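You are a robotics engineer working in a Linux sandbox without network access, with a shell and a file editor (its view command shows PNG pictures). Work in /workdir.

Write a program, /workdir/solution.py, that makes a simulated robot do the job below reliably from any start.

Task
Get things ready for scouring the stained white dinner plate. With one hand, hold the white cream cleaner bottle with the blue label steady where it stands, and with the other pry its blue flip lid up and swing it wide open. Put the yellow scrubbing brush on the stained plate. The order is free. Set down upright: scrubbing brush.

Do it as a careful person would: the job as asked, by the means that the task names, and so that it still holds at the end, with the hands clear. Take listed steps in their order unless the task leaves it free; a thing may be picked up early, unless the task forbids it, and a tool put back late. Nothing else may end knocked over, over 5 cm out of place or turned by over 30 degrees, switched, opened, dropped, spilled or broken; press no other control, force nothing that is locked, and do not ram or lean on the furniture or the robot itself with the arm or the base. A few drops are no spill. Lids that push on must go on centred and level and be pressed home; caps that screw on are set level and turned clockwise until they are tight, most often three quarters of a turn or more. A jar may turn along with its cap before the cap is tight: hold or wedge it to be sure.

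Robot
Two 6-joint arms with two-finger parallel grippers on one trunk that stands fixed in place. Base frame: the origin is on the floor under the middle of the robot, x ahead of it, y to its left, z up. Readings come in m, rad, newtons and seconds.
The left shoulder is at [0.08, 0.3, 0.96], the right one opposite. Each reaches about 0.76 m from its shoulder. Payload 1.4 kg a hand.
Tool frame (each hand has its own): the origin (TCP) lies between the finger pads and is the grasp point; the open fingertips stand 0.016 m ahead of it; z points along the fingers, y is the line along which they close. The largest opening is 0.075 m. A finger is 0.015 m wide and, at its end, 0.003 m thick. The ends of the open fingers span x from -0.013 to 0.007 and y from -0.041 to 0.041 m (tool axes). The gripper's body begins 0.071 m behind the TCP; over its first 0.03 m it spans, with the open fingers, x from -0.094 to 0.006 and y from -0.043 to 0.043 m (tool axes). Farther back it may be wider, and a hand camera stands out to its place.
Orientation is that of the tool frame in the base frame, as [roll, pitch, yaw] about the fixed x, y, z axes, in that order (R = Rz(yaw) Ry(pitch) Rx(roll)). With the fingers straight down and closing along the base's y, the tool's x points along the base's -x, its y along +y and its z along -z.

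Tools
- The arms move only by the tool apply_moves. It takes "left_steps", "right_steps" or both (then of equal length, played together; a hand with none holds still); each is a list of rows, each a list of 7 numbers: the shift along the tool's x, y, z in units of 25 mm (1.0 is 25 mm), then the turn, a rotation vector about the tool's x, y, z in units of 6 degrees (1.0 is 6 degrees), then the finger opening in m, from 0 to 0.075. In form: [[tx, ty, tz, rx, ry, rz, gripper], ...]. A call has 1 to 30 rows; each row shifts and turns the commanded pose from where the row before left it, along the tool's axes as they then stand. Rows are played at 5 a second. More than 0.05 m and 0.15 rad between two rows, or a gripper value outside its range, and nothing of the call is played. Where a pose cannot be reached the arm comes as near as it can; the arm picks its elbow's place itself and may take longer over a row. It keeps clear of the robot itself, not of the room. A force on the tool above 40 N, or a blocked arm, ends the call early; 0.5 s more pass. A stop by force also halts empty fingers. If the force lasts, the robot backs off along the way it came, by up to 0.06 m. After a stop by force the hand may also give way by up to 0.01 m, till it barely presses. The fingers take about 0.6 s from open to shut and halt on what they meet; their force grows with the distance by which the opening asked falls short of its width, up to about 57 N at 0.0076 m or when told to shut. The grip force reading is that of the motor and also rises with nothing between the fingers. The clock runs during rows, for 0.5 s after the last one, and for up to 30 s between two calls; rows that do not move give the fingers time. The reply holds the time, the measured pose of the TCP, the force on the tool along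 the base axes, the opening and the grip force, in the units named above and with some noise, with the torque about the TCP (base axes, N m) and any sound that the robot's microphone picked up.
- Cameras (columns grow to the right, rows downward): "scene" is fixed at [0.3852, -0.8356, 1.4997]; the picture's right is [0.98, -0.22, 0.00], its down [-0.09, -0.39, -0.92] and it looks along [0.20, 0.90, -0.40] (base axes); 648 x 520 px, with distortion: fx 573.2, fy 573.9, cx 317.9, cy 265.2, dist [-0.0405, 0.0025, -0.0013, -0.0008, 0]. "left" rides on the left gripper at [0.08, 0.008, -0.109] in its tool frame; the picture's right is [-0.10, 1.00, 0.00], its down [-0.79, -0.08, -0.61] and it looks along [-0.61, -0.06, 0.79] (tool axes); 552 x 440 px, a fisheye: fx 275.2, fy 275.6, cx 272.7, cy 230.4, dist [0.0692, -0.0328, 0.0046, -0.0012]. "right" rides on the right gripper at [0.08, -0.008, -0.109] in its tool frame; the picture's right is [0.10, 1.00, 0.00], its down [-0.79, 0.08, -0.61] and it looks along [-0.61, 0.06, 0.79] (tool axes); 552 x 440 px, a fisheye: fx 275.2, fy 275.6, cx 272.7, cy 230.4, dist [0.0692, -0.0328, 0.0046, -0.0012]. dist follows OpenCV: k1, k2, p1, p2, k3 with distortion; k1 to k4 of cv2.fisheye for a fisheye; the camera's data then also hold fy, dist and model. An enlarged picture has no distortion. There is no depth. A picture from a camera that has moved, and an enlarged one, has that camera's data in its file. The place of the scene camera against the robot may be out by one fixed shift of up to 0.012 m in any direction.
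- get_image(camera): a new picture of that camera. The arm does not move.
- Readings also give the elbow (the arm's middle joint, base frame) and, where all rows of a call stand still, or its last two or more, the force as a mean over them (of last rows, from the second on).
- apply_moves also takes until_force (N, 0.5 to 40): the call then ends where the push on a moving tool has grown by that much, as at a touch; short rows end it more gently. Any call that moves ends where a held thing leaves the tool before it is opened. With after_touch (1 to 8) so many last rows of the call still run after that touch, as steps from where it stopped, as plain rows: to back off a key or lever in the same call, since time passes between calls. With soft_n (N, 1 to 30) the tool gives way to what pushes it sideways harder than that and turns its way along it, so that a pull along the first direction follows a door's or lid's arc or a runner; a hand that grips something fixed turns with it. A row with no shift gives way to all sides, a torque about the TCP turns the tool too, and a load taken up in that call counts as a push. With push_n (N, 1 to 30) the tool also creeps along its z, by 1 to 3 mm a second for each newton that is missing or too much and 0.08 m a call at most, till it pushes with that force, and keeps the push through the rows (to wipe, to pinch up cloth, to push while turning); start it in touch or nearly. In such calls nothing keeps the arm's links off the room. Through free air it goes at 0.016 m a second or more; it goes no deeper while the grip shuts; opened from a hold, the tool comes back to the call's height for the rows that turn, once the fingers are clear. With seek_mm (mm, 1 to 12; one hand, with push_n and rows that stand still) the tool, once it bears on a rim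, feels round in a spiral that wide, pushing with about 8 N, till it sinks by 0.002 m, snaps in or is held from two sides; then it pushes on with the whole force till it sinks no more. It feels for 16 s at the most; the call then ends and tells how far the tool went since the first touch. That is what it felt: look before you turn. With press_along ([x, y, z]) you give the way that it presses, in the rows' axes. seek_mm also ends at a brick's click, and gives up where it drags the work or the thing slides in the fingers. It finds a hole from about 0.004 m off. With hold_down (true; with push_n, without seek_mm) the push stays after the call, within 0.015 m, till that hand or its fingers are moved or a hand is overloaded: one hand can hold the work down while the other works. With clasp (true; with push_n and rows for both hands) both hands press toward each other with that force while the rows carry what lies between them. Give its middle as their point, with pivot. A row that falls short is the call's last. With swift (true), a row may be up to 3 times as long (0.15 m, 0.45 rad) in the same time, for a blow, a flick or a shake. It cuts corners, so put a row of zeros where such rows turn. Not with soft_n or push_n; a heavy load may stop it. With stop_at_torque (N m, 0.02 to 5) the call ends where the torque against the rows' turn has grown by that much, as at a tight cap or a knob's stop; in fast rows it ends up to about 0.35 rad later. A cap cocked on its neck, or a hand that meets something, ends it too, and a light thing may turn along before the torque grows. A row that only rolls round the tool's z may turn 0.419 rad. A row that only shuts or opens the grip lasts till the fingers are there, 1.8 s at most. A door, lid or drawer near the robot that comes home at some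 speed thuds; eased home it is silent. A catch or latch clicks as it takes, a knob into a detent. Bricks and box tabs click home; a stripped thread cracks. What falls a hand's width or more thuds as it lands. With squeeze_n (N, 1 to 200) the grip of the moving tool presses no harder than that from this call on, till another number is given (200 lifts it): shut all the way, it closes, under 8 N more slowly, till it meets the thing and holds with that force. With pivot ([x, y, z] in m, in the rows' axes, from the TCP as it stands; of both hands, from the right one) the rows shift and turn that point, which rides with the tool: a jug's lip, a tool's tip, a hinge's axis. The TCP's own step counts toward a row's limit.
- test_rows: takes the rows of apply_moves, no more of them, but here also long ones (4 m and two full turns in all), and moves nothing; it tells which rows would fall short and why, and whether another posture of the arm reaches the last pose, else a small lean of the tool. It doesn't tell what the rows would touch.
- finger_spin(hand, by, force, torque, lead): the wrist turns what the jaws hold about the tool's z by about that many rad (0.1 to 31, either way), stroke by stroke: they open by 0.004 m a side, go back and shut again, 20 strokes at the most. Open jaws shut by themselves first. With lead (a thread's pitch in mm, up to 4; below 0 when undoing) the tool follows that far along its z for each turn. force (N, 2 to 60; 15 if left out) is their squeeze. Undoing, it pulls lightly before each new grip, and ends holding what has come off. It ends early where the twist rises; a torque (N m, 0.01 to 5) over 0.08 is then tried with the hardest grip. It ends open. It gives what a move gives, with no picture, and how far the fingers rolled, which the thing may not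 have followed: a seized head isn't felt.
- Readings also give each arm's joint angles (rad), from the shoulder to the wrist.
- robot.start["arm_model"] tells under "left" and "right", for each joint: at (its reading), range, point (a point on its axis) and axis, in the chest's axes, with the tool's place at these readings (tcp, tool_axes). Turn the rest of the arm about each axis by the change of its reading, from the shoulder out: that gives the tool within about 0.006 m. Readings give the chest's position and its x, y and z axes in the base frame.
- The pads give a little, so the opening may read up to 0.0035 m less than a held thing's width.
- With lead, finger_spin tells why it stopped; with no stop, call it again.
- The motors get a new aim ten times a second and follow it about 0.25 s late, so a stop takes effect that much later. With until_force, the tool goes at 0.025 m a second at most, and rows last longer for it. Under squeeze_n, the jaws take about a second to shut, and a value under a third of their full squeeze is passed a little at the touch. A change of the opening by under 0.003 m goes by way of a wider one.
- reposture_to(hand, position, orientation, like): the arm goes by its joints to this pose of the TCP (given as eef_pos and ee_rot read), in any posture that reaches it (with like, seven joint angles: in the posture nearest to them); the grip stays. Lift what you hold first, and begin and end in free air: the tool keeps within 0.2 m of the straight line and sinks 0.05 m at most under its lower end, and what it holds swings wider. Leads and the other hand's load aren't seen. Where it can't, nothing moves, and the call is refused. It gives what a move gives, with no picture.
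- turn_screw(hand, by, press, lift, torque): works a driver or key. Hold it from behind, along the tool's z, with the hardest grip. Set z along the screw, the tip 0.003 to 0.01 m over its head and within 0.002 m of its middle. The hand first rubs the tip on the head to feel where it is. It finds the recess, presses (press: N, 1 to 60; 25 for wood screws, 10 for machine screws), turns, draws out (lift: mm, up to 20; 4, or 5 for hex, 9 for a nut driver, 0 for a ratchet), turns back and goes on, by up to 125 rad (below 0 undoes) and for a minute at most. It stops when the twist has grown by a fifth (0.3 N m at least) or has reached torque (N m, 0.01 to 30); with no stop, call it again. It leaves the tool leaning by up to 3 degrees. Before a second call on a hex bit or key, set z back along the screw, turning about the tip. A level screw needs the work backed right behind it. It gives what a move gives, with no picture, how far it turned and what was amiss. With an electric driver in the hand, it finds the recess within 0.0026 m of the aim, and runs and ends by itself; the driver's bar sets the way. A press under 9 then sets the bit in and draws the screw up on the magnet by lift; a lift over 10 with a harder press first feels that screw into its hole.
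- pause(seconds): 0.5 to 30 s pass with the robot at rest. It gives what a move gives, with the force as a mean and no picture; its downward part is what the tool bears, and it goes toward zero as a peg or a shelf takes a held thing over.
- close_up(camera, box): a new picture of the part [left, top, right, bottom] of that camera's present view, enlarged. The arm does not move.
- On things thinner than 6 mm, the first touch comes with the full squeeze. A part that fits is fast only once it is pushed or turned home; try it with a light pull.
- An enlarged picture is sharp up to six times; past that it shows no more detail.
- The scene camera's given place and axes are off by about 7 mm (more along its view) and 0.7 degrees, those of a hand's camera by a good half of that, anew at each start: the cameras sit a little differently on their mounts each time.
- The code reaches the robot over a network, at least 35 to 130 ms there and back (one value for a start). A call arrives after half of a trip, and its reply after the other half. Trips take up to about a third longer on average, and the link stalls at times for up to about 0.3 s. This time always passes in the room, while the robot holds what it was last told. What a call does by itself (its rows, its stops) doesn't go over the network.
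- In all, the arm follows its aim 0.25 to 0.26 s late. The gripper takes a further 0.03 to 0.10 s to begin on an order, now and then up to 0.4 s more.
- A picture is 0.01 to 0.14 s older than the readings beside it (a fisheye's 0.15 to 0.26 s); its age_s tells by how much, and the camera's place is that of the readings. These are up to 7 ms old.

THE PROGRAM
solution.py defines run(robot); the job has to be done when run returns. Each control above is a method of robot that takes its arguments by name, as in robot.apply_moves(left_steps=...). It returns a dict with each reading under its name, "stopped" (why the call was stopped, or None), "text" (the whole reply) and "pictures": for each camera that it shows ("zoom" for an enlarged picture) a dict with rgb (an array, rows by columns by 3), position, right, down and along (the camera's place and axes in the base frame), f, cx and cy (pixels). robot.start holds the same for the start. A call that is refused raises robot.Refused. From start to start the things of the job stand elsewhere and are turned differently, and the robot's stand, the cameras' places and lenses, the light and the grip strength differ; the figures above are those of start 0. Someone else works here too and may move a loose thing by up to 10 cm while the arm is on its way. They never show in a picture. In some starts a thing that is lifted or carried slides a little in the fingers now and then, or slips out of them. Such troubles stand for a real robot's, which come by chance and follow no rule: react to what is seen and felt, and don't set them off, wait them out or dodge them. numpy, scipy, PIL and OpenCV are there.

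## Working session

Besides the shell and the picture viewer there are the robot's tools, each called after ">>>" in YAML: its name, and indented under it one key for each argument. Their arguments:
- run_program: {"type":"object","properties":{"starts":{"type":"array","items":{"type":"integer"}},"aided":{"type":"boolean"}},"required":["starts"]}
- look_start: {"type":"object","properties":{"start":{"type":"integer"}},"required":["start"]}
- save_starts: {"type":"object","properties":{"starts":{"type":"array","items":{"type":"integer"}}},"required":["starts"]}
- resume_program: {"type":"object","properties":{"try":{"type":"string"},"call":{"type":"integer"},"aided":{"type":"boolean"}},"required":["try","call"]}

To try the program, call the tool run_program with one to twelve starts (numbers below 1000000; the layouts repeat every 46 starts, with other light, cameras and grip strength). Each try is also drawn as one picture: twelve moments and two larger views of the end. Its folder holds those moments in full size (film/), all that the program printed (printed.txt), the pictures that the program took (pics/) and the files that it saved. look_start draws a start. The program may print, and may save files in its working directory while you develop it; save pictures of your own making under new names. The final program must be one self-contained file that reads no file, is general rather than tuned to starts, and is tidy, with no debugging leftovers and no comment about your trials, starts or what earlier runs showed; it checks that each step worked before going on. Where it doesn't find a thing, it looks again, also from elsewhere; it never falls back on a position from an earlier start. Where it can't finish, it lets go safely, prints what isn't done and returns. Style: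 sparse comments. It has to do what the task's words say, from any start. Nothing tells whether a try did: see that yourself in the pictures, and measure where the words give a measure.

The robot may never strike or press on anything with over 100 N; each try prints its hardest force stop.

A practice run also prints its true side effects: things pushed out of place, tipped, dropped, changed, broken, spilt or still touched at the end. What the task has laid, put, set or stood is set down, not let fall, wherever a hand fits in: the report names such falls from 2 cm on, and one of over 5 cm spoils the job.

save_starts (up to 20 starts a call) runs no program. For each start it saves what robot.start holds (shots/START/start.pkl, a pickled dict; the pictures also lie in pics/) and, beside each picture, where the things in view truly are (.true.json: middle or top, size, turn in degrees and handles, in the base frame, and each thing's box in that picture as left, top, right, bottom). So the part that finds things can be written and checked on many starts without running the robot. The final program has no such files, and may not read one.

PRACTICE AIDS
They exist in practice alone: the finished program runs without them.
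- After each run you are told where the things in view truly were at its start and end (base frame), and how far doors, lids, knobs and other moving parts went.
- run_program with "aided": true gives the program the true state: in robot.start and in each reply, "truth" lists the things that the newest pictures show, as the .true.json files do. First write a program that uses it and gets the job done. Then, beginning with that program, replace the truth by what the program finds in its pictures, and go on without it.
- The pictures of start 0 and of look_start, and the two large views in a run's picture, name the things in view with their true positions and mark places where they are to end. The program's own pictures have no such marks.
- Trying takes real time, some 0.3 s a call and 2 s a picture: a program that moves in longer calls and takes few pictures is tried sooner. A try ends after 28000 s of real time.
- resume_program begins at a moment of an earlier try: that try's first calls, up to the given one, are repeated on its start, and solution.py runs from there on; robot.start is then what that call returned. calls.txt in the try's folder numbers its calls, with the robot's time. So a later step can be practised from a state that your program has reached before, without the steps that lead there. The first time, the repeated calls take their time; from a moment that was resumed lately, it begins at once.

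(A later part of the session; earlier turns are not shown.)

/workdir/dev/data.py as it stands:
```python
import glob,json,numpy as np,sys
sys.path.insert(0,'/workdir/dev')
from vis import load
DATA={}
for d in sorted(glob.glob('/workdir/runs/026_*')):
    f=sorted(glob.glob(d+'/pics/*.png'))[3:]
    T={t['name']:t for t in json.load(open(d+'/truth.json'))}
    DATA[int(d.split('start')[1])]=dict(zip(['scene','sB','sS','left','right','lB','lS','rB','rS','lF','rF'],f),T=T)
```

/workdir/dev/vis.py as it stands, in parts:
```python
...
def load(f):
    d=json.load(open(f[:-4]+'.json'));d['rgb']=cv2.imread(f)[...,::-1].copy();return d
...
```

View /workdir/dev/m.png

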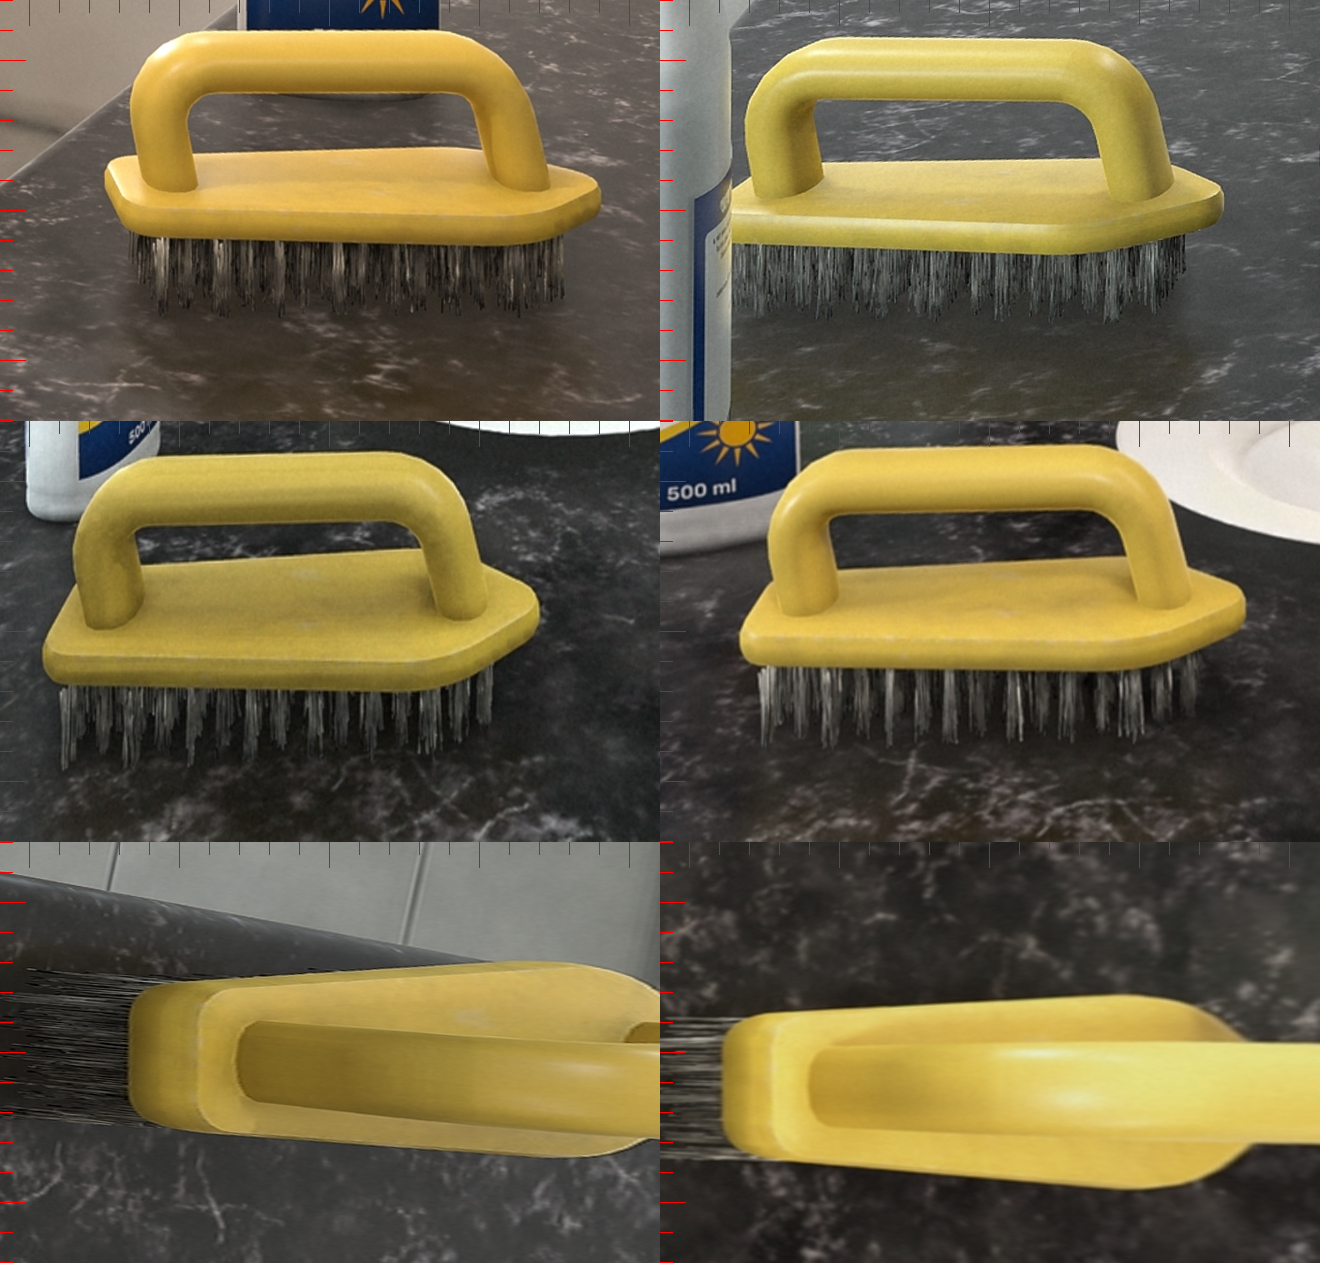

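```bash
cd /workdir; cat > dev/v2.py <<'E'
import cv2
import numpy as np
from scipy.ndimage import gaussian_filter1d, map_coordinates
from scipy.spatial.transform import Rotation as Rot

UP = np.array([0.0, 0.0, 1.0])
COUNTER = 0.90


def unit(v):
    return v / (np.linalg.norm(v, axis=-1, keepdims=True) + 1e-12)


def turn(axis, deg):
    return Rot.from_rotvec(np.asarray(axis, float) * np.radians(deg)).as_matrix()


def wrap(deg):
    return (deg + 180) % 360 - 180


def azimuth(v):
    return np.degrees(np.arctan2(v[1], v[0]))


class View:
    def __init__(self, pic, shift=0.0):
        self.rgb = cv2.GaussianBlur(pic["rgb"].astype(np.float32), (0, 0), 0.8)
        self.pos = np.array(pic["position"], float) + shift
        u, _, v = np.linalg.svd(np.array([pic["right"], pic["down"], pic["along"]], float))
        self.axes = u @ v
        self.f = np.array([pic["f"], pic.get("fy", pic["f"])])
        self.c = np.array([pic["cx"], pic["cy"]])
        self.k = pic.get("dist") or [0, 0, 0, 0]
        self.fisheye = pic.get("model") == "fisheye"
        self.size = np.array(self.rgb.shape[1::-1])

    def _gain(self, t):
        k, t2 = self.k, np.minimum(t * t, 2.5)
        return 1 + t2 * (k[0] + t2 * (k[1] + (t2 * (k[2] + t2 * k[3]) if self.fisheye else 0)))

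    def project(self, points):
        d = (np.asarray(points) - self.pos) @ self.axes.T
        r = np.hypot(d[..., 0], d[..., 1]) + 1e-12
        t = np.arctan2(r, d[..., 2]) if self.fisheye else r / np.maximum(d[..., 2], 0.01)
        return d[..., :2] * (t * self._gain(t) / r)[..., None] * self.f + self.c

    def ray(self, uv):
        m = (np.asarray(uv, float) - self.c) / self.f
        t = r = np.linalg.norm(m, axis=-1, keepdims=True) + 1e-12
        for _ in range(8):
            t = r / self._gain(t)
        t = t if self.fisheye else np.arctan(t)
        return np.concatenate([m / r * np.sin(t), np.cos(t)], -1) @ self.axes

    def scale(self, point):
        """Pixels per metre at a point."""
        side = unit(np.cross(point - self.pos, self.axes[1]))
        return np.linalg.norm(self.project(point + 1e-3 * side) - self.project(point)) * 1e3

    def inside(self, uv, margin=2):
        return np.all((uv >= margin) & (uv <= self.size - 1 - margin), -1)


def sample(image, uv):
    if image.ndim == 3:
        return np.stack([sample(image[..., k], uv) for k in range(image.shape[2])], -1)
    return map_coordinates(image, [uv[..., 1], uv[..., 0]], order=1, mode="nearest")


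def ramp(x, low, high):
    return np.clip((x - low) / (high - low), 0, 1)


def blue(rgb):
    r, b = rgb[..., 0], rgb[..., 2]
    return ramp((b - r) / (b + r + 30), 0.08, 0.26)


def yellow(rgb):
    r, g, b = rgb[..., 0], rgb[..., 1], rgb[..., 2]
    warm = np.minimum(r, g)
    return ramp((warm - b) / (warm + b + 40), 0.10, 0.24) * ramp(r / (g + 1), 0.82, 0.92) * ramp(warm, 35, 60)


def white(rgb):
    low, high = rgb.min(-1), rgb.max(-1)
    return ramp(low / np.percentile(low[::4, ::4], 98), 0.35, 0.6) * ramp(low / (high + 1), 0.55, 0.7)


def ring(radius, z, n=40):
    a = np.linspace(0, 2 * np.pi, n, endpoint=False)
    return np.stack([radius * np.cos(a), radius * np.sin(a), np.full(n, z)], 1)


def hulls(view, parts):
    uv = [np.clip(view.project(p), -4000, 4000).astype(np.float32) for p in parts]
    return [(u, cv2.convexHull(u, returnPoints=False)[:, 0]) for u in uv]


def paint(view, parts, step=1):
    mask = np.zeros((view.size[::-1] + step - 1) // step, np.uint8)
    for uv, order in hulls(view, parts):
        cv2.fillConvexPoly(mask, np.round(uv[order] * 16 / step).astype(np.int32), 1, shift=4)
    return mask


def outline(view, parts, gap):
    """Samples along the silhouette of convex parts: two vertices, the share of the second, the normal."""
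    found, polygons, base = [], hulls(view, parts), 0
    for k, (uv, order) in enumerate(polygons):
        i, j = order, np.roll(order, -1)
        edge = uv[j] - uv[i]
        length = np.linalg.norm(edge, axis=1) + 1e-9
        run = np.cumsum(length)
        at = np.arange(gap / 2, run[-1], max(gap, run[-1] / 400))
        e = np.searchsorted(run, at)
        share = 1 - (run[e] - at) / length[e]
        normal = edge[e, ::-1] * [1, -1] / length[e, None]
        probe = uv[i[e]] + share[:, None] * edge[e] + 1.5 * normal
        free = view.inside(probe, 4)
        for m, (other, corners) in enumerate(polygons):
            if m != k:
                a = other[corners]
                d, q = np.roll(a, -1, 0) - a, probe[:, None] - a
                free &= (d[:, 0] * q[..., 1] - d[:, 1] * q[..., 0]).min(1) < 0
        found.append(np.column_stack([i[e] + base, j[e] + base, share, normal])[free])
        base += len(uv)
    found = np.vstack(found)
    return found[:, 0].astype(int), found[:, 1].astype(int), found[:, 2:3], found[:, 3:]


def fit(view, colour, model, x0, spread, reaches, start=None):
    """Pulls the model's silhouette onto the picture's edges; gives the parameters and the share that matches."""
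    x = np.array(x0 if start is None else start, float)
    spread, match = np.asarray(spread, float), 0.0
    px = view.scale(x[:3])
    for reach in np.maximum(np.array(reaches) * px, 2.5):
        i, j, share, normal = outline(view, model(x), max(2.0, 0.002 * px))
        if len(i) < 12:
            return x, 0.0

        def pixels(y):
            points = np.vstack(model(y))
            return view.project(points[i] * (1 - share) + points[j] * share)

        uv = pixels(x)
        t = np.linspace(-2 * reach, 2 * reach, 41)
        line = uv[:, None] + t[:, None] * normal[:, None]
        tone = sample(colour, line)
        drop = np.maximum(-gaussian_filter1d(tone, 1.2, axis=1, order=1), 0)
        if reach <= max(0.0025 * px, 2.5):
            step = gaussian_filter1d(np.sqrt(sample(view.rgb, line) + 4), 1.2, axis=1, order=1)
            step = np.linalg.norm(step, axis=2) / (t[1] - t[0])
            wide = sample(colour, uv[:, None] + np.array([-2, -1, 1, 2])[:, None] * (0.001 * px + 1.5) * normal[:, None])
            contrast = ramp(wide[:, :2].max(1) - wide[:, 2:].min(1), 0, 0.4)
            drop = step / (step + 0.5) * contrast[:, None]
        k = np.argmax((drop * np.exp(-0.5 * (t / reach / 1.3) ** 2))[:, 1:-1], 1) + 1
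        a, b, c = (drop[np.arange(len(k)), k + d] for d in (-1, 0, 1))
        offset = t[k] + (t[1] - t[0]) * np.clip(0.5 * (a - c) / (a - 2 * b + c - 1e-9), -1, 1)
        weight = ramp(b / (np.percentile(b, 75) + 1e-6), 0.15, 0.6)
        jac = np.stack([((pixels(x + 0.01 * d) - uv) * normal).sum(1) * 100 for d in np.diag(spread)], 1)
        noise, move = max(0.8, reach / 4), np.zeros(len(x))
        for n in range(8):
            miss = (offset - jac @ move) / noise
            w = weight / (1 + (miss / (1 + 3 / (1 + n))) ** 2) ** 2 / noise ** 2 * min(1, 60 / len(i))
            move = np.linalg.solve(jac.T @ (w[:, None] * jac) + np.eye(len(x)), jac.T @ (w * offset) + (x0 - x) / spread)
        x = x + move * spread
        match = np.mean((weight > 0) & (abs(offset - jac @ move) < 1 + 0.0004 * px))
    return x, match


def frame(x):
    """Parameters: position, tilt about the base's x and y (rad), yaw (degrees)."""
    return x[:3], Rot.from_rotvec([x[3], x[4], 0]).as_matrix() @ turn(UP, x[5])


def placed(parts, x):
    p, R = frame(x)
    return [p + part @ R.T for part in parts]
E
cat > dev/brushfit.py <<'E'
import sys;sys.path.insert(0,'dev')
from v2 import *
from vis import load
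from data import DATA
def brush(s):
    xb,wb,xm,wm,xt,wt,z0,z1,x1,x2,x3,x4,zt,zk,rw,rt,bev=s
    plan=np.array([[xb,wb-0.006],[xb+0.005,wb],[xm-0.008,wm],[xm+0.008,wm-0.003],[xt-0.003,wt],[xt,wt/2]])
    plan=np.vstack([plan,plan*[1,-1]]);inner=plan-bev*unit(plan*[0.2,1])
    base=np.vstack([np.c_[q,np.full(len(q),z)] for q,z in((inner,z0),(plan,z0+bev),(plan,z1-bev),(inner,z1))])
    c=0.3*(zt-zk)
    path=np.array([[x1,z1],[x1-0.001,zk],[x1+0.3*(x2-x1),zt-c],[x2,zt],[x3,zt],[x3+0.45*(x4-x3),zt-c],[x3+0.8*(x4-x3),zk],[x4,z1]])
    d=unit(np.diff(path,axis=0));d=unit(np.vstack([d[:1],d[1:]+d[:-1],d[-1:]]));a=np.linspace(0,2*np.pi,12,endpoint=False)
    rings=[np.c_[p[0]-rt*q[1]*np.cos(a),rw*np.sin(a),p[1]+rt*q[0]*np.cos(a)] for p,q in zip(path,d)]
    return [base]+[np.vstack(rings[k:k+2]) for k in range(len(rings)-1)]
S0=np.array([-0.0815,0.023,0.04,0.0315,0.0815,0.008,0.027,0.039,-0.063,-0.048,0.036,0.056,0.0745,0.058,0.0125,0.0095,0.002])
def overlay(v,parts):
    im=v.rgb.astype(np.uint8).copy();i,j,sh,n=outline(v,parts,4);P=np.vstack(parts)
    for u in v.project(P[i]*(1-sh)+P[j]*sh): cv2.circle(im,(int(u[0]*16),int(u[1]*16)),16,(255,0,0),-1,cv2.LINE_AA,4)
    return im
if __name__=='__main__':
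  V=[]
  for s,D in DATA.items():
    t=D['T']['scrubbing brush']
    for k in('sS','lS','rS'):
        v=View(load(D[k]));x0=np.array([*t['centre'][:2],0.9,0,0,t['yaw']]);V.append([s,k,v,yellow(v.rgb),x0,x0.copy()])
  S=S0.copy()
  for it in range(3):
    dS=[]
    for e in V:
        s,k,v,c,x0,x=e;B=brush(S)
        x,q=fit(v,c,lambda y:placed(B,y),x0,[.03,.03,.03,.04,.04,8],([.02,.012,.008] if it==0 else [])+[.005,.003,.002,.001],x);e[5]=x
        if it==2: print(s,k,((x-x0)[:3]*1000).round(),np.degrees(x[3:5]).round(1),round(x[5]-x0[5],1),round(q,2))
        if q>0.45 and it<2:
            y,q=fit(v,c,lambda y:placed(brush(y[6:]),y),np.r_[x,S],np.r_[.01,.01,.01,.02,.02,2,np.full(len(S),0.0015)],[.003,.002,.001]);dS.append(y[6:]-S)
    if it<2: S=S+1.3*np.median(dS,0);S[0]=-0.0815;S[4]=0.0815;S[12]=0.084-S[15];print(len(dS),S.round(4).tolist())
  ims=[cv2.resize(overlay(e[2],placed(brush(S),e[5])),(400,360)) for e in V[:12]]
  cv2.imwrite('dev/m.png',np.vstack([np.hstack(ims[i:i+4]) for i in(0,4,8)])[...,::-1])
E
time python3 dev/brushfit.py
```

```text
35 [-0.0815, 0.0228, 0.0418, 0.0312, 0.0815, 0.0082, 0.0263, 0.0386, -0.0638, -0.0484, 0.0354, 0.0551, 0.0743, 0.0588, 0.0135, 0.0097, 0.0026]
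35 [-0.0815, 0.0227, 0.0433, 0.031, 0.0815, 0.0082, 0.0258, 0.0383, -0.0643, -0.049, 0.0348, 0.0546, 0.0744, 0.0596, 0.0137, 0.0096, 0.0028]
47 sS [ 15. -26.  26.] [-2.8  0.3] 5.4 0.88
47 lS [ -9.  23. -10.] [1.6 5.3] -5.3 0.79
47 rS [ -9. -21.  21.] [-0.8 -0. ] -1.0 0.99
48 sS [ 8. 26. 31.] [ 2.1 -0.4] -1.6 0.84
48 lS [-11.   8.   9.] [-0.7  2. ] 0.3 1.0
48 rS [-11. -20.  12.] [1.9 3.5] 0.9 0.91
49 sS [ 10. -26.  28.] [-0.5 -1. ] -1.6 0.94
49 lS [-5. 18. -9.] [2.3 1.4] 0.4 1.0
49 rS [-8.  4. 17.] [-3.  -1.1] -3.6 0.91
51 sS [-15.  43.  30.] [2.3 0.3] 0.8 0.68
51 lS [ 41. -54. -23.] [10.6  2.1] -5.5 0.33
51 rS [-9.  9.  9.] [3.8 0.1] 0.3 0.94
52 sS [ 18. -46.   2.] [-4.5  1.1] 9.9 0.88
52 lS [-9. 18.  0.] [1.9 4.4] -5.6 0.95
52 rS [-18.  -3.   3.] [1.4 3.5] 1.2 0.97
53 sS [ -8. -40.  38.] [-2.1 -0.2] -2.8 0.98
53 lS [-11.   7.  24.] [ 1.1 -1.5] -0.8 0.99
53 rS [-16. -17.  26.] [-4.5 -0.7] -8.9 0.93
57 sS [14. 20. 25.] [ 2.6 -1.6] 2.9 0.91
57 lS [-5. 16. 21.] [ 2.4 -1. ] -4.5 0.99
57 rS [-12. -20.  13.] [-2.1  0.7] 2.7 0.96
60 sS [  8. -16.  22.] [-0.8 -0.7] 0.6 0.99
60 lS [-18.   9.  10.] [-0.4  3.9] 2.8 0.96
60 rS [  3. -12.  21.] [-1.7 -0.1] -2.4 0.96
66 sS [  1. -17.  29.] [-0.   0.5] -0.3 0.97
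66 lS [-12.  14.  17.] [ 3.1 -3.5] -0.9 0.93
66 rS [  0. -11.  24.] [2.3 2.9] -6.6 0.93
73 sS [-24.  41.  24.] [2.  1.1] 1.1 0.97
73 lS [-8. 15.  7.] [1.7 1.4] 2.3 0.96
73 rS [-24.  -9. -11.] [-1.3  4.8] -2.4 0.96
74 sS [ 3. 44. 27.] [ 2.6 -0.7] 6.1 0.92
74 lS [-13.  13.  25.] [ 2.2 -0.3] -4.4 0.89
74 rS [ 1. -5. 19.] [-3.5 -2.7] 2.5 0.99
88 sS [17. 38. 10.] [2.5 0.1] 2.4 0.95
88 lS [-18.  28.  -5.] [ 4.3 -0.1] 10.5 0.93
88 rS [-4. -8. 14.] [-2.1  1.4] 0.4 0.95
real	0m6.581s
user	0m6.200s
sys	0m0.275s
```

View /workdir/dev/m.png

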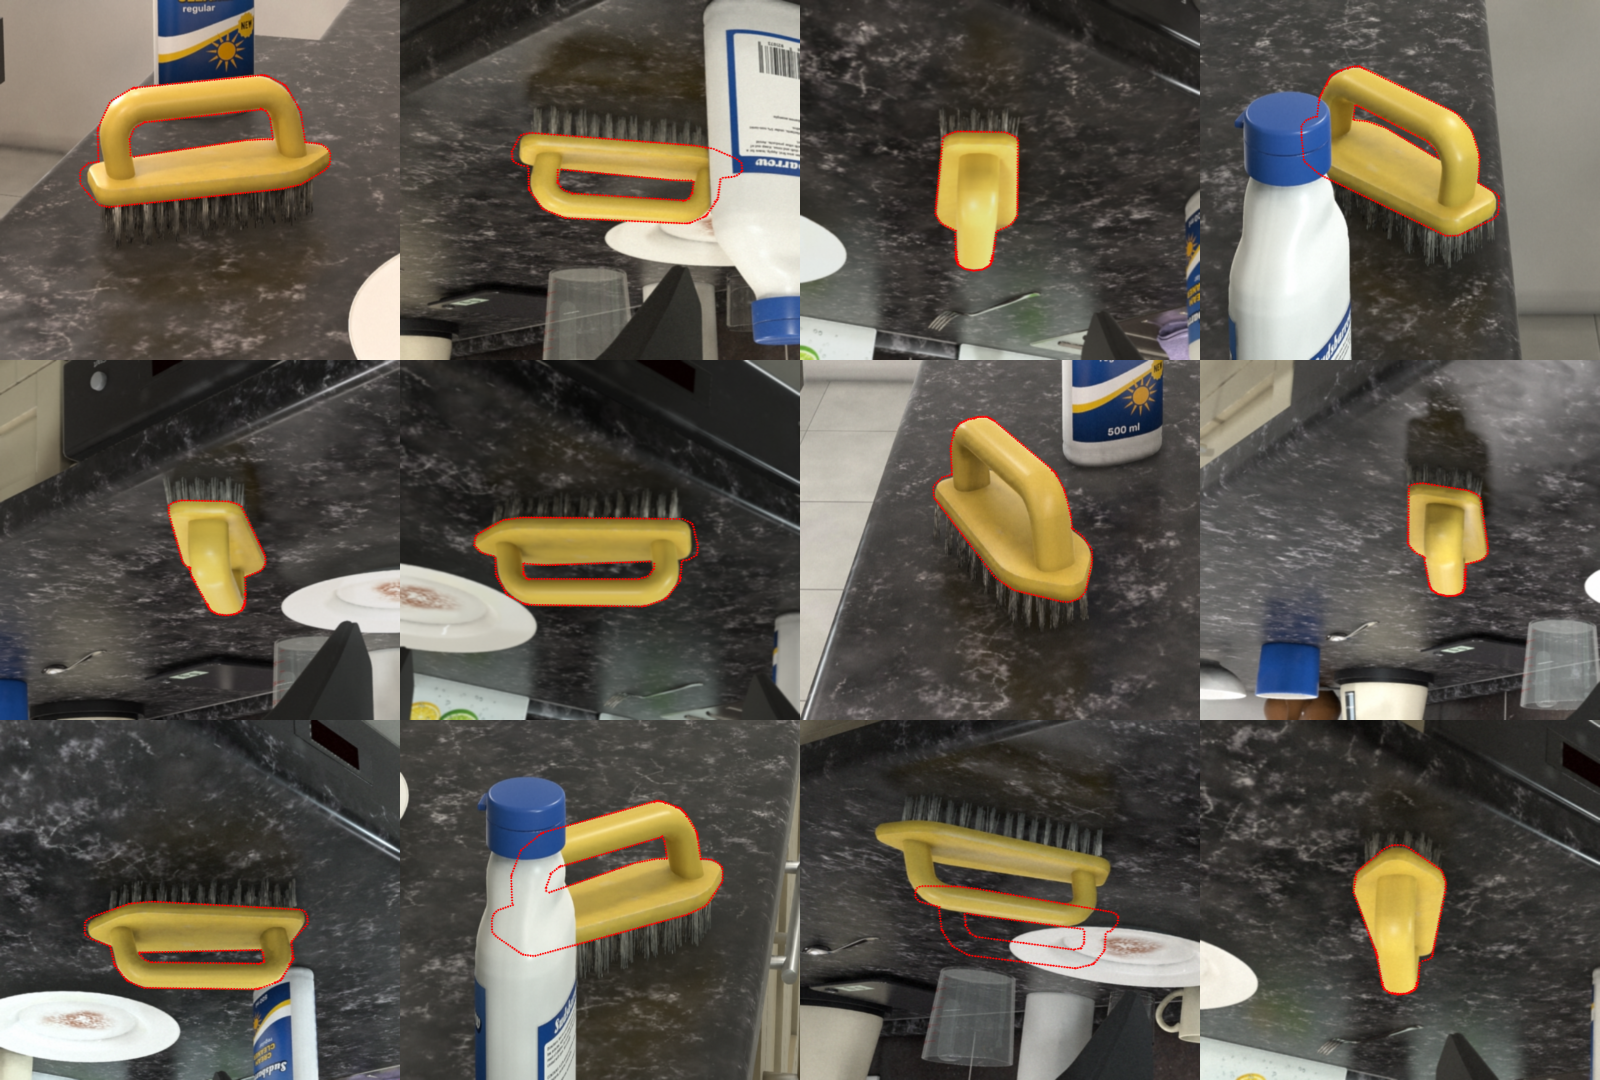

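```bash
cd /workdir; python3 - <<'E'
s=open('dev/brushfit.py').read()
s=s.replace("S=S0.copy()","S=np.array([-0.077, 0.0227, 0.0433, 0.031, 0.0815, 0.0082, 0.0258, 0.0383, -0.0643, -0.049, 0.0348, 0.0546, 0.0744, 0.0596, 0.0137, 0.0096, 0.0028])")
s=s.replace("range(3)","range(6)").replace("it==2","it==5").replace("it<2","it<5")
s=s.replace("S[0]=-0.0815;S[4]=0.0815;S[12]=0.084-S[15];print(len(dS),S.round(4).tolist())",
"""G=[e for e in V if e[1]=='sS'];k=np.median([np.linalg.norm(e[4][:3]-e[2].pos)/np.linalg.norm(e[5][:3]-e[2].pos) for e in G]);S*=k;m=(S[0]+S[4])/2;S[[0,2,4,8,9,10,11]]-=m;S[[6,7,12,13]]+=0.084-S[12]-S[15];print(round(k,3),S.round(4).tolist()) if it==4 else 0""")
s=s.replace("if it==5: print","if it==5 and k=='sS': print")
open('dev/brushfit.py','w').write(s)
E
python3 dev/brushfit.py
cat > dev/t1.py <<'E'
import sys;sys.path.insert(0,'dev')
from vis import *
from data import DATA
def rect(v,c,ax,ay,w,h,s=2500):
    X,Y=np.meshgrid(np.arange(-w,w,1/s),-np.arange(-h,h,1/s))
    uv=v.project(c+X[...,None]*ax+Y[...,None]*ay).astype(np.float32)
    im=cv2.remap(v.rgb.astype(np.uint8),uv[...,0],uv[...,1],cv2.INTER_CUBIC)
    for k in np.arange(-0.12,0.12,0.01):
        x=int((k+w)*s);y=int((h-k)*s);cv2.line(im,(x,0),(x,12 if round(k*100)%5 else 25),(255,0,0));cv2.line(im,(0,y),(12 if round(k*100)%5 else 25,y),(255,0,0))
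    return im
ims=[]
for s,k,off in((47,'sB',0),(73,'rB',0),(51,'lB',0),(66,'rB',0),(74,'sB',1),(48,'sB',1)):
    D=DATA[s];t=D['T']['cream cleaner'];a=np.radians(t['yaw']+90*off);v=View(load(D[k]));c=np.array([*t['centre'][:2],1.0])
    ims.append(rect(v,c,np.array([np.cos(a),np.sin(a),0]),UP,0.06,0.135))
cv2.imwrite('dev/m.png',np.hstack(ims)[...,::-1])
E
python3 dev/t1.py
```

```text
1.0 [-0.0816, 0.0232, 0.0456, 0.0316, 0.0816, 0.0083, 0.0233, 0.0357, -0.0657, -0.0517, 0.0325, 0.0543, 0.0743, 0.0599, 0.0144, 0.0097, 0.0024]
47 sS [ 4. 15. 13.] [-0.8 -0.4] 0.5 0.98
48 sS [  9. -13.  14.] [ 0.4 -0.3] -0.3 0.88
49 sS [ 8.  9. 12.] [ 0.  -0.4] -0.7 1.0
51 sS [ -9. -11.   8.] [ 1.1 -0.2] 0.2 0.7
52 sS [  2.  -3. -14.] [-2.1 -0.6] 1.9 0.99
53 sS [-1. -5. 21.] [-0.6 -0.2] -1.1 0.99
57 sS [ -4. -15.  10.] [ 1.2 -0.2] 0.1 0.99
60 sS [ 2.  7. 11.] [0.4 0.4] 0.1 0.99
66 sS [-1.  8. 21.] [0.5 0.1] -0.4 0.96
73 sS [-11.  10.  10.] [ 0.9 -0.2] 0.5 1.0
74 sS [-5. -3. 14.] [1.  0.4] 1.0 0.96
88 sS [ 5. -5. -7.] [ 1.1 -0.1] 1.1 1.0
```

View /workdir/dev/m.png

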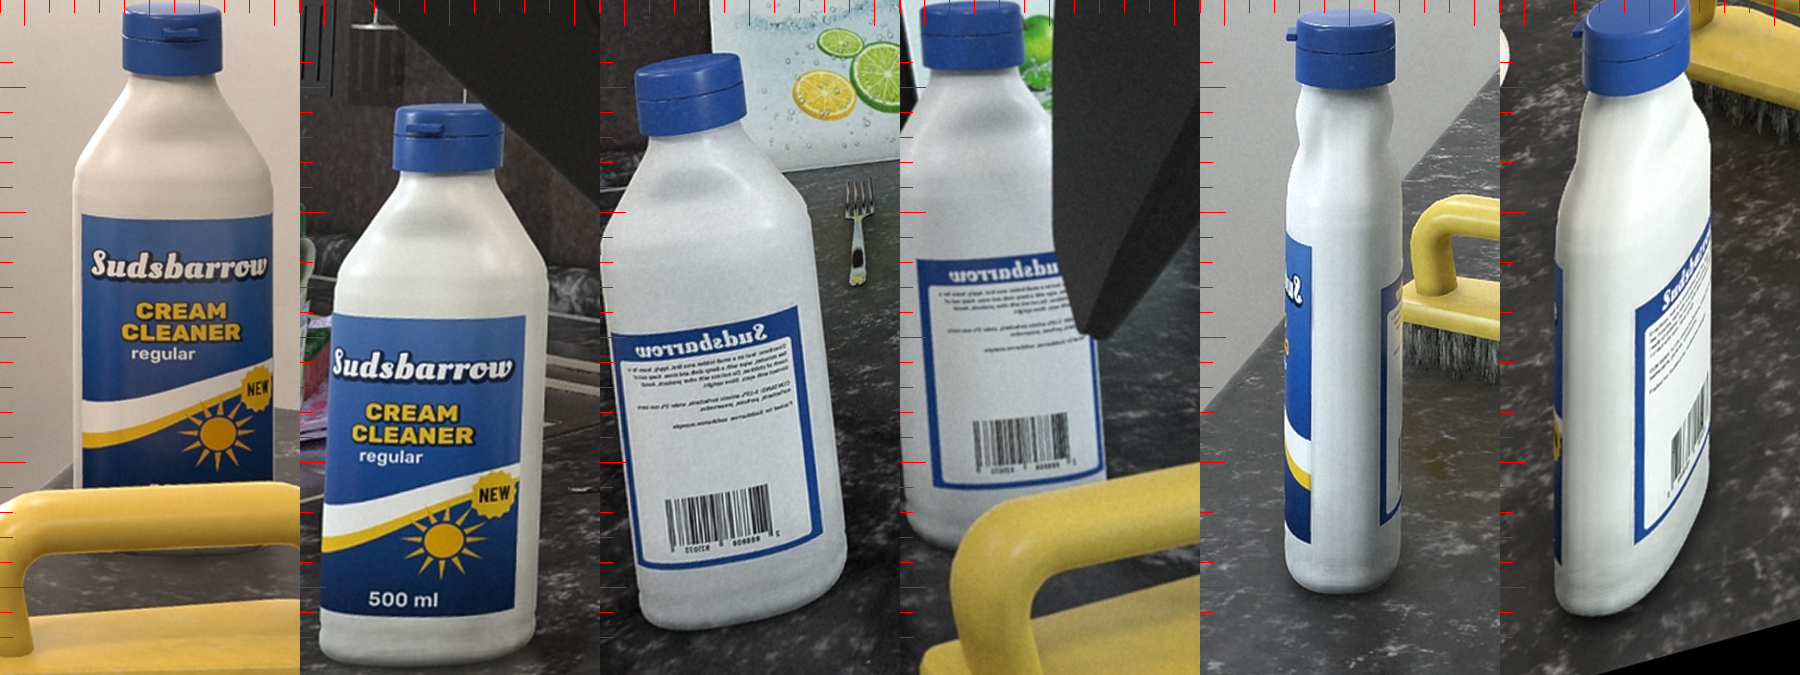

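```bash
cd /workdir; cat >> dev/v2.py <<'E'


def brush_parts():
    plan = np.array([[-81.6, 17], [-76.6, 23.2], [37.6, 31.6], [53.6, 28.6], [78.6, 8.3], [81.6, 4]])
    plan = np.vstack([plan, plan * [1, -1]])
    inner = plan - 2.4 * unit(plan * [0.2, 1])
    layers = ((inner, 23.3), (plan, 25.7), (plan, 33.3), (inner, 35.7))
    base = np.vstack([np.column_stack([q, np.full(len(q), z)]) for q, z in layers])
    path = np.array([[-65.7, 35.7], [-66.7, 59.9], [-61.5, 70], [-51.7, 74.3],
                     [32.5, 74.3], [42.3, 70], [49.9, 59.9], [54.3, 35.7]])
    along = unit(np.diff(path, axis=0))
    along = unit(np.vstack([along[:1], along[1:] + along[:-1], along[-1:]]))
    c, s = ring(1, 0, 12).T[:2]
    rings = [np.column_stack([p[0] - 9.7 * d[1] * c, 14.4 * s, p[1] + 9.7 * d[0] * c]) for p, d in zip(path, along)]
    return [part / 1000 for part in [base] + [np.vstack(rings[k:k + 2]) for k in range(len(rings) - 1)]]


BRUSH = brush_parts()
CAP_R, SEAM = 0.01955, 0.205
COLLAR = np.vstack([ring(CAP_R, -0.0137), ring(CAP_R, 0)])
LID = np.vstack([ring(CAP_R, 0), ring(CAP_R, 0.0085), ring(CAP_R - 0.0006, 0.0099), ring(CAP_R - 0.002, 0.0105)])
E
cat > dev/botfit.py <<'E'
import sys;sys.path.insert(0,'dev')
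from v2 import *
from vis import load
from data import DATA
from brushfit import overlay
def section(a,b,e,z,n=40):
    r=ring(1,z,n);r[:,:2]=np.sign(r[:,:2])*abs(r[:,:2])**e*[a,b];return r
def body(s):
    a,b,e,z1,z2,rn,bn,zb=s;e*=100
    return [np.vstack([section(a-0.003,b-0.003,e,-SEAM),section(a,b,e,zb),section(a,b,e,z1),section(rn,bn,1,z2)]),np.vstack([COLLAR,LID])]
def cap_start(v,c,guess):
    n,lab,st,cen=cv2.connectedComponentsWithStats(cv2.morphologyEx((c>0.5).astype(np.uint8),cv2.MORPH_CLOSE,np.ones((3,3))));px=v.scale(guess);best=(None,0)
    for k in range(1,n):
        if 0.3<st[k,4]/(px*px*0.0011)<2 and np.linalg.norm(cen[k]-v.project(guess))<0.07*px:
            x0=np.r_[v.pos+v.ray(cen[k])*np.linalg.norm(guess-v.pos),0,0,0]
            r=fit(v,c,lambda y:placed([np.vstack([COLLAR,LID])],y),x0,[.03,.03,.03,.04,.04,1],[.006,.003,.002,.001])
            if r[1]>best[1]: best=r
    return best
if __name__=='__main__':
  V=[];S=np.array([0.04,0.023,0.0065,-0.052,-0.018,0.018,0.018,-0.199])
  for s,D in DATA.items():
    t=D['T']['cream cleaner']
    for k in('sB','lB','rB'):
        v=View(load(D[k]));c=np.array([*t['centre'][:2],1.105]);x,q=cap_start(v,blue(v.rgb),c)
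        if q<0.6: print(s,k,'no cap',round(q,2));continue
        x[3:]=0,0,t['yaw'];V.append([s,k,v,np.maximum(blue(v.rgb),white(v.rgb)),x,x.copy(),c])
  for it in range(4):
    dS=[]
    for e in V:
        s,k,v,c,x0,x,c0=e;B=body(S)
        x,q=fit(v,c,lambda y:placed(B,y),x0,[.01,.01,.01,.04,.04,2],([.012,.008] if it==0 else [])+[.005,.003,.002,.001],x);e[5]=x
        if it==3 and k=='sB': print(s,k,((x0[:3]-c0)*1000).round(),((x[:3]-c0)*1000).round(),np.degrees(x[3:5]).round(1),round(x[5]-x0[5],1),round(q,2))
        if q>0.45 and it<3:
            y,q=fit(v,c,lambda y:placed(body(y[6:]),y),np.r_[x,S],np.r_[.01,.01,.01,.02,.02,1,np.full(len(S),0.0015)],[.003,.002,.001]);dS.append(y[6:]-S)
    if it<3: S=S+np.median(dS,0);S[0]=0.04;print(len(dS),S.round(4).tolist())
  acc=0;W=1e-6
  P=np.stack([section(*S[:2],S[2]*100,z,720) for z in np.arange(-0.05,-0.205,-0.0005)]);d=np.roll(P,-1,1)-np.roll(P,1,1);N=unit(np.cross(d,UP))
  for s,k,v,c,x0,x,c0 in V:
    p,R=frame(x);Q=p+P@R.T;w=np.maximum(((N@R.T)*unit(v.pos-Q)).sum(-1)-0.3,0)[...,None]*(k=='sB');acc=acc+w*sample(v.rgb,v.project(Q));W=W+w
  top=(acc/W).astype(np.uint8)
  s_=np.r_[0,np.cumsum(np.linalg.norm(np.diff(P[0],axis=0),axis=1))];idx=np.searchsorted(s_,np.arange(0,s_[-1],0.0005));top=top[:,idx];top=cv2.resize(top,None,fx=2,fy=2)
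  for u in range(0,top.shape[1],40): cv2.putText(top,str(round(P[0,idx[u//2],0]*1000)),(u,12),0,0.4,(255,0,0));cv2.line(top,(u,12),(u,30),(255,0,0))
  for u in range(40,top.shape[0],40): cv2.putText(top,str(-50-u//4),(0,u),0,0.4,(255,0,0))
  ims=[cv2.resize(overlay(e[2],placed(body(S),e[5])),(350,310)) for e in V[:4]]
  g=np.vstack([np.hstack(ims[:2]),np.hstack(ims[2:])]);cv2.imwrite('dev/m.png',np.hstack([top[:620],g[:top.shape[0]]])[...,::-1])
E
python3 dev/botfit.py
```

```text
48 rB no cap 0
49 rB no cap 0
52 rB no cap 0.54
53 rB no cap 0
60 rB no cap 0.5
73 lB no cap 0
74 rB no cap 0
88 lB no cap 0
27 [0.04, 0.0234, 0.0072, -0.0525, -0.0182, 0.0178, 0.0178, -0.1996]
27 [0.04, 0.0235, 0.0076, -0.0534, -0.0183, 0.0176, 0.0176, -0.2001]
27 [0.04, 0.0234, 0.0077, -0.0543, -0.0184, 0.0174, 0.0176, -0.2007]
47 sB [ 3. 19. 13.] [ 3. 20. 11.] [0.2 0.1] 0.0 0.08
48 sB [ 5. -7. 14.] [ 5. -7. 14.] [-1.4 -0.3] 0.6 0.95
49 sB [ 8. 18. 10.] [ 8.  9. 13.] [2.8 0. ] -2.7 0.77
51 sB [-8. -8. 10.] [-8. -8. 10.] [-0.3 -0.8] -0.3 0.91
52 sB [  3.  -7. -13.] [  1.   5. -17.] [1.5 0. ] 0.2 0.67
53 sB [-1. -5. 20.] [-1. -3. 19.] [ 2.4 -0.3] 1.9 0.79
57 sB [ 3. -4. 14.] [ -0. -10.  12.] [-0.9  0.6] -0.1 0.72
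60 sB [ 7. -8. 17.] [ 6.  2. 16.] [-0.2  0.2] -0.3 0.5
66 sB [ 1.  3. 22.] [ 1. 13. 21.] [0.1 0.5] 1.4 0.88
73 sB [-12.  10.  13.] [-11.   9.  12.] [-0.1 -0.7] 0.4 0.72
74 sB [ 0.  9. 14.] [-2.  1. 16.] [-0.6  0.2] -0.3 0.49
88 sB [ 6.  3. -3.] [ 4. -7. -6.] [0.2 0.1] 0.3 0.8
```

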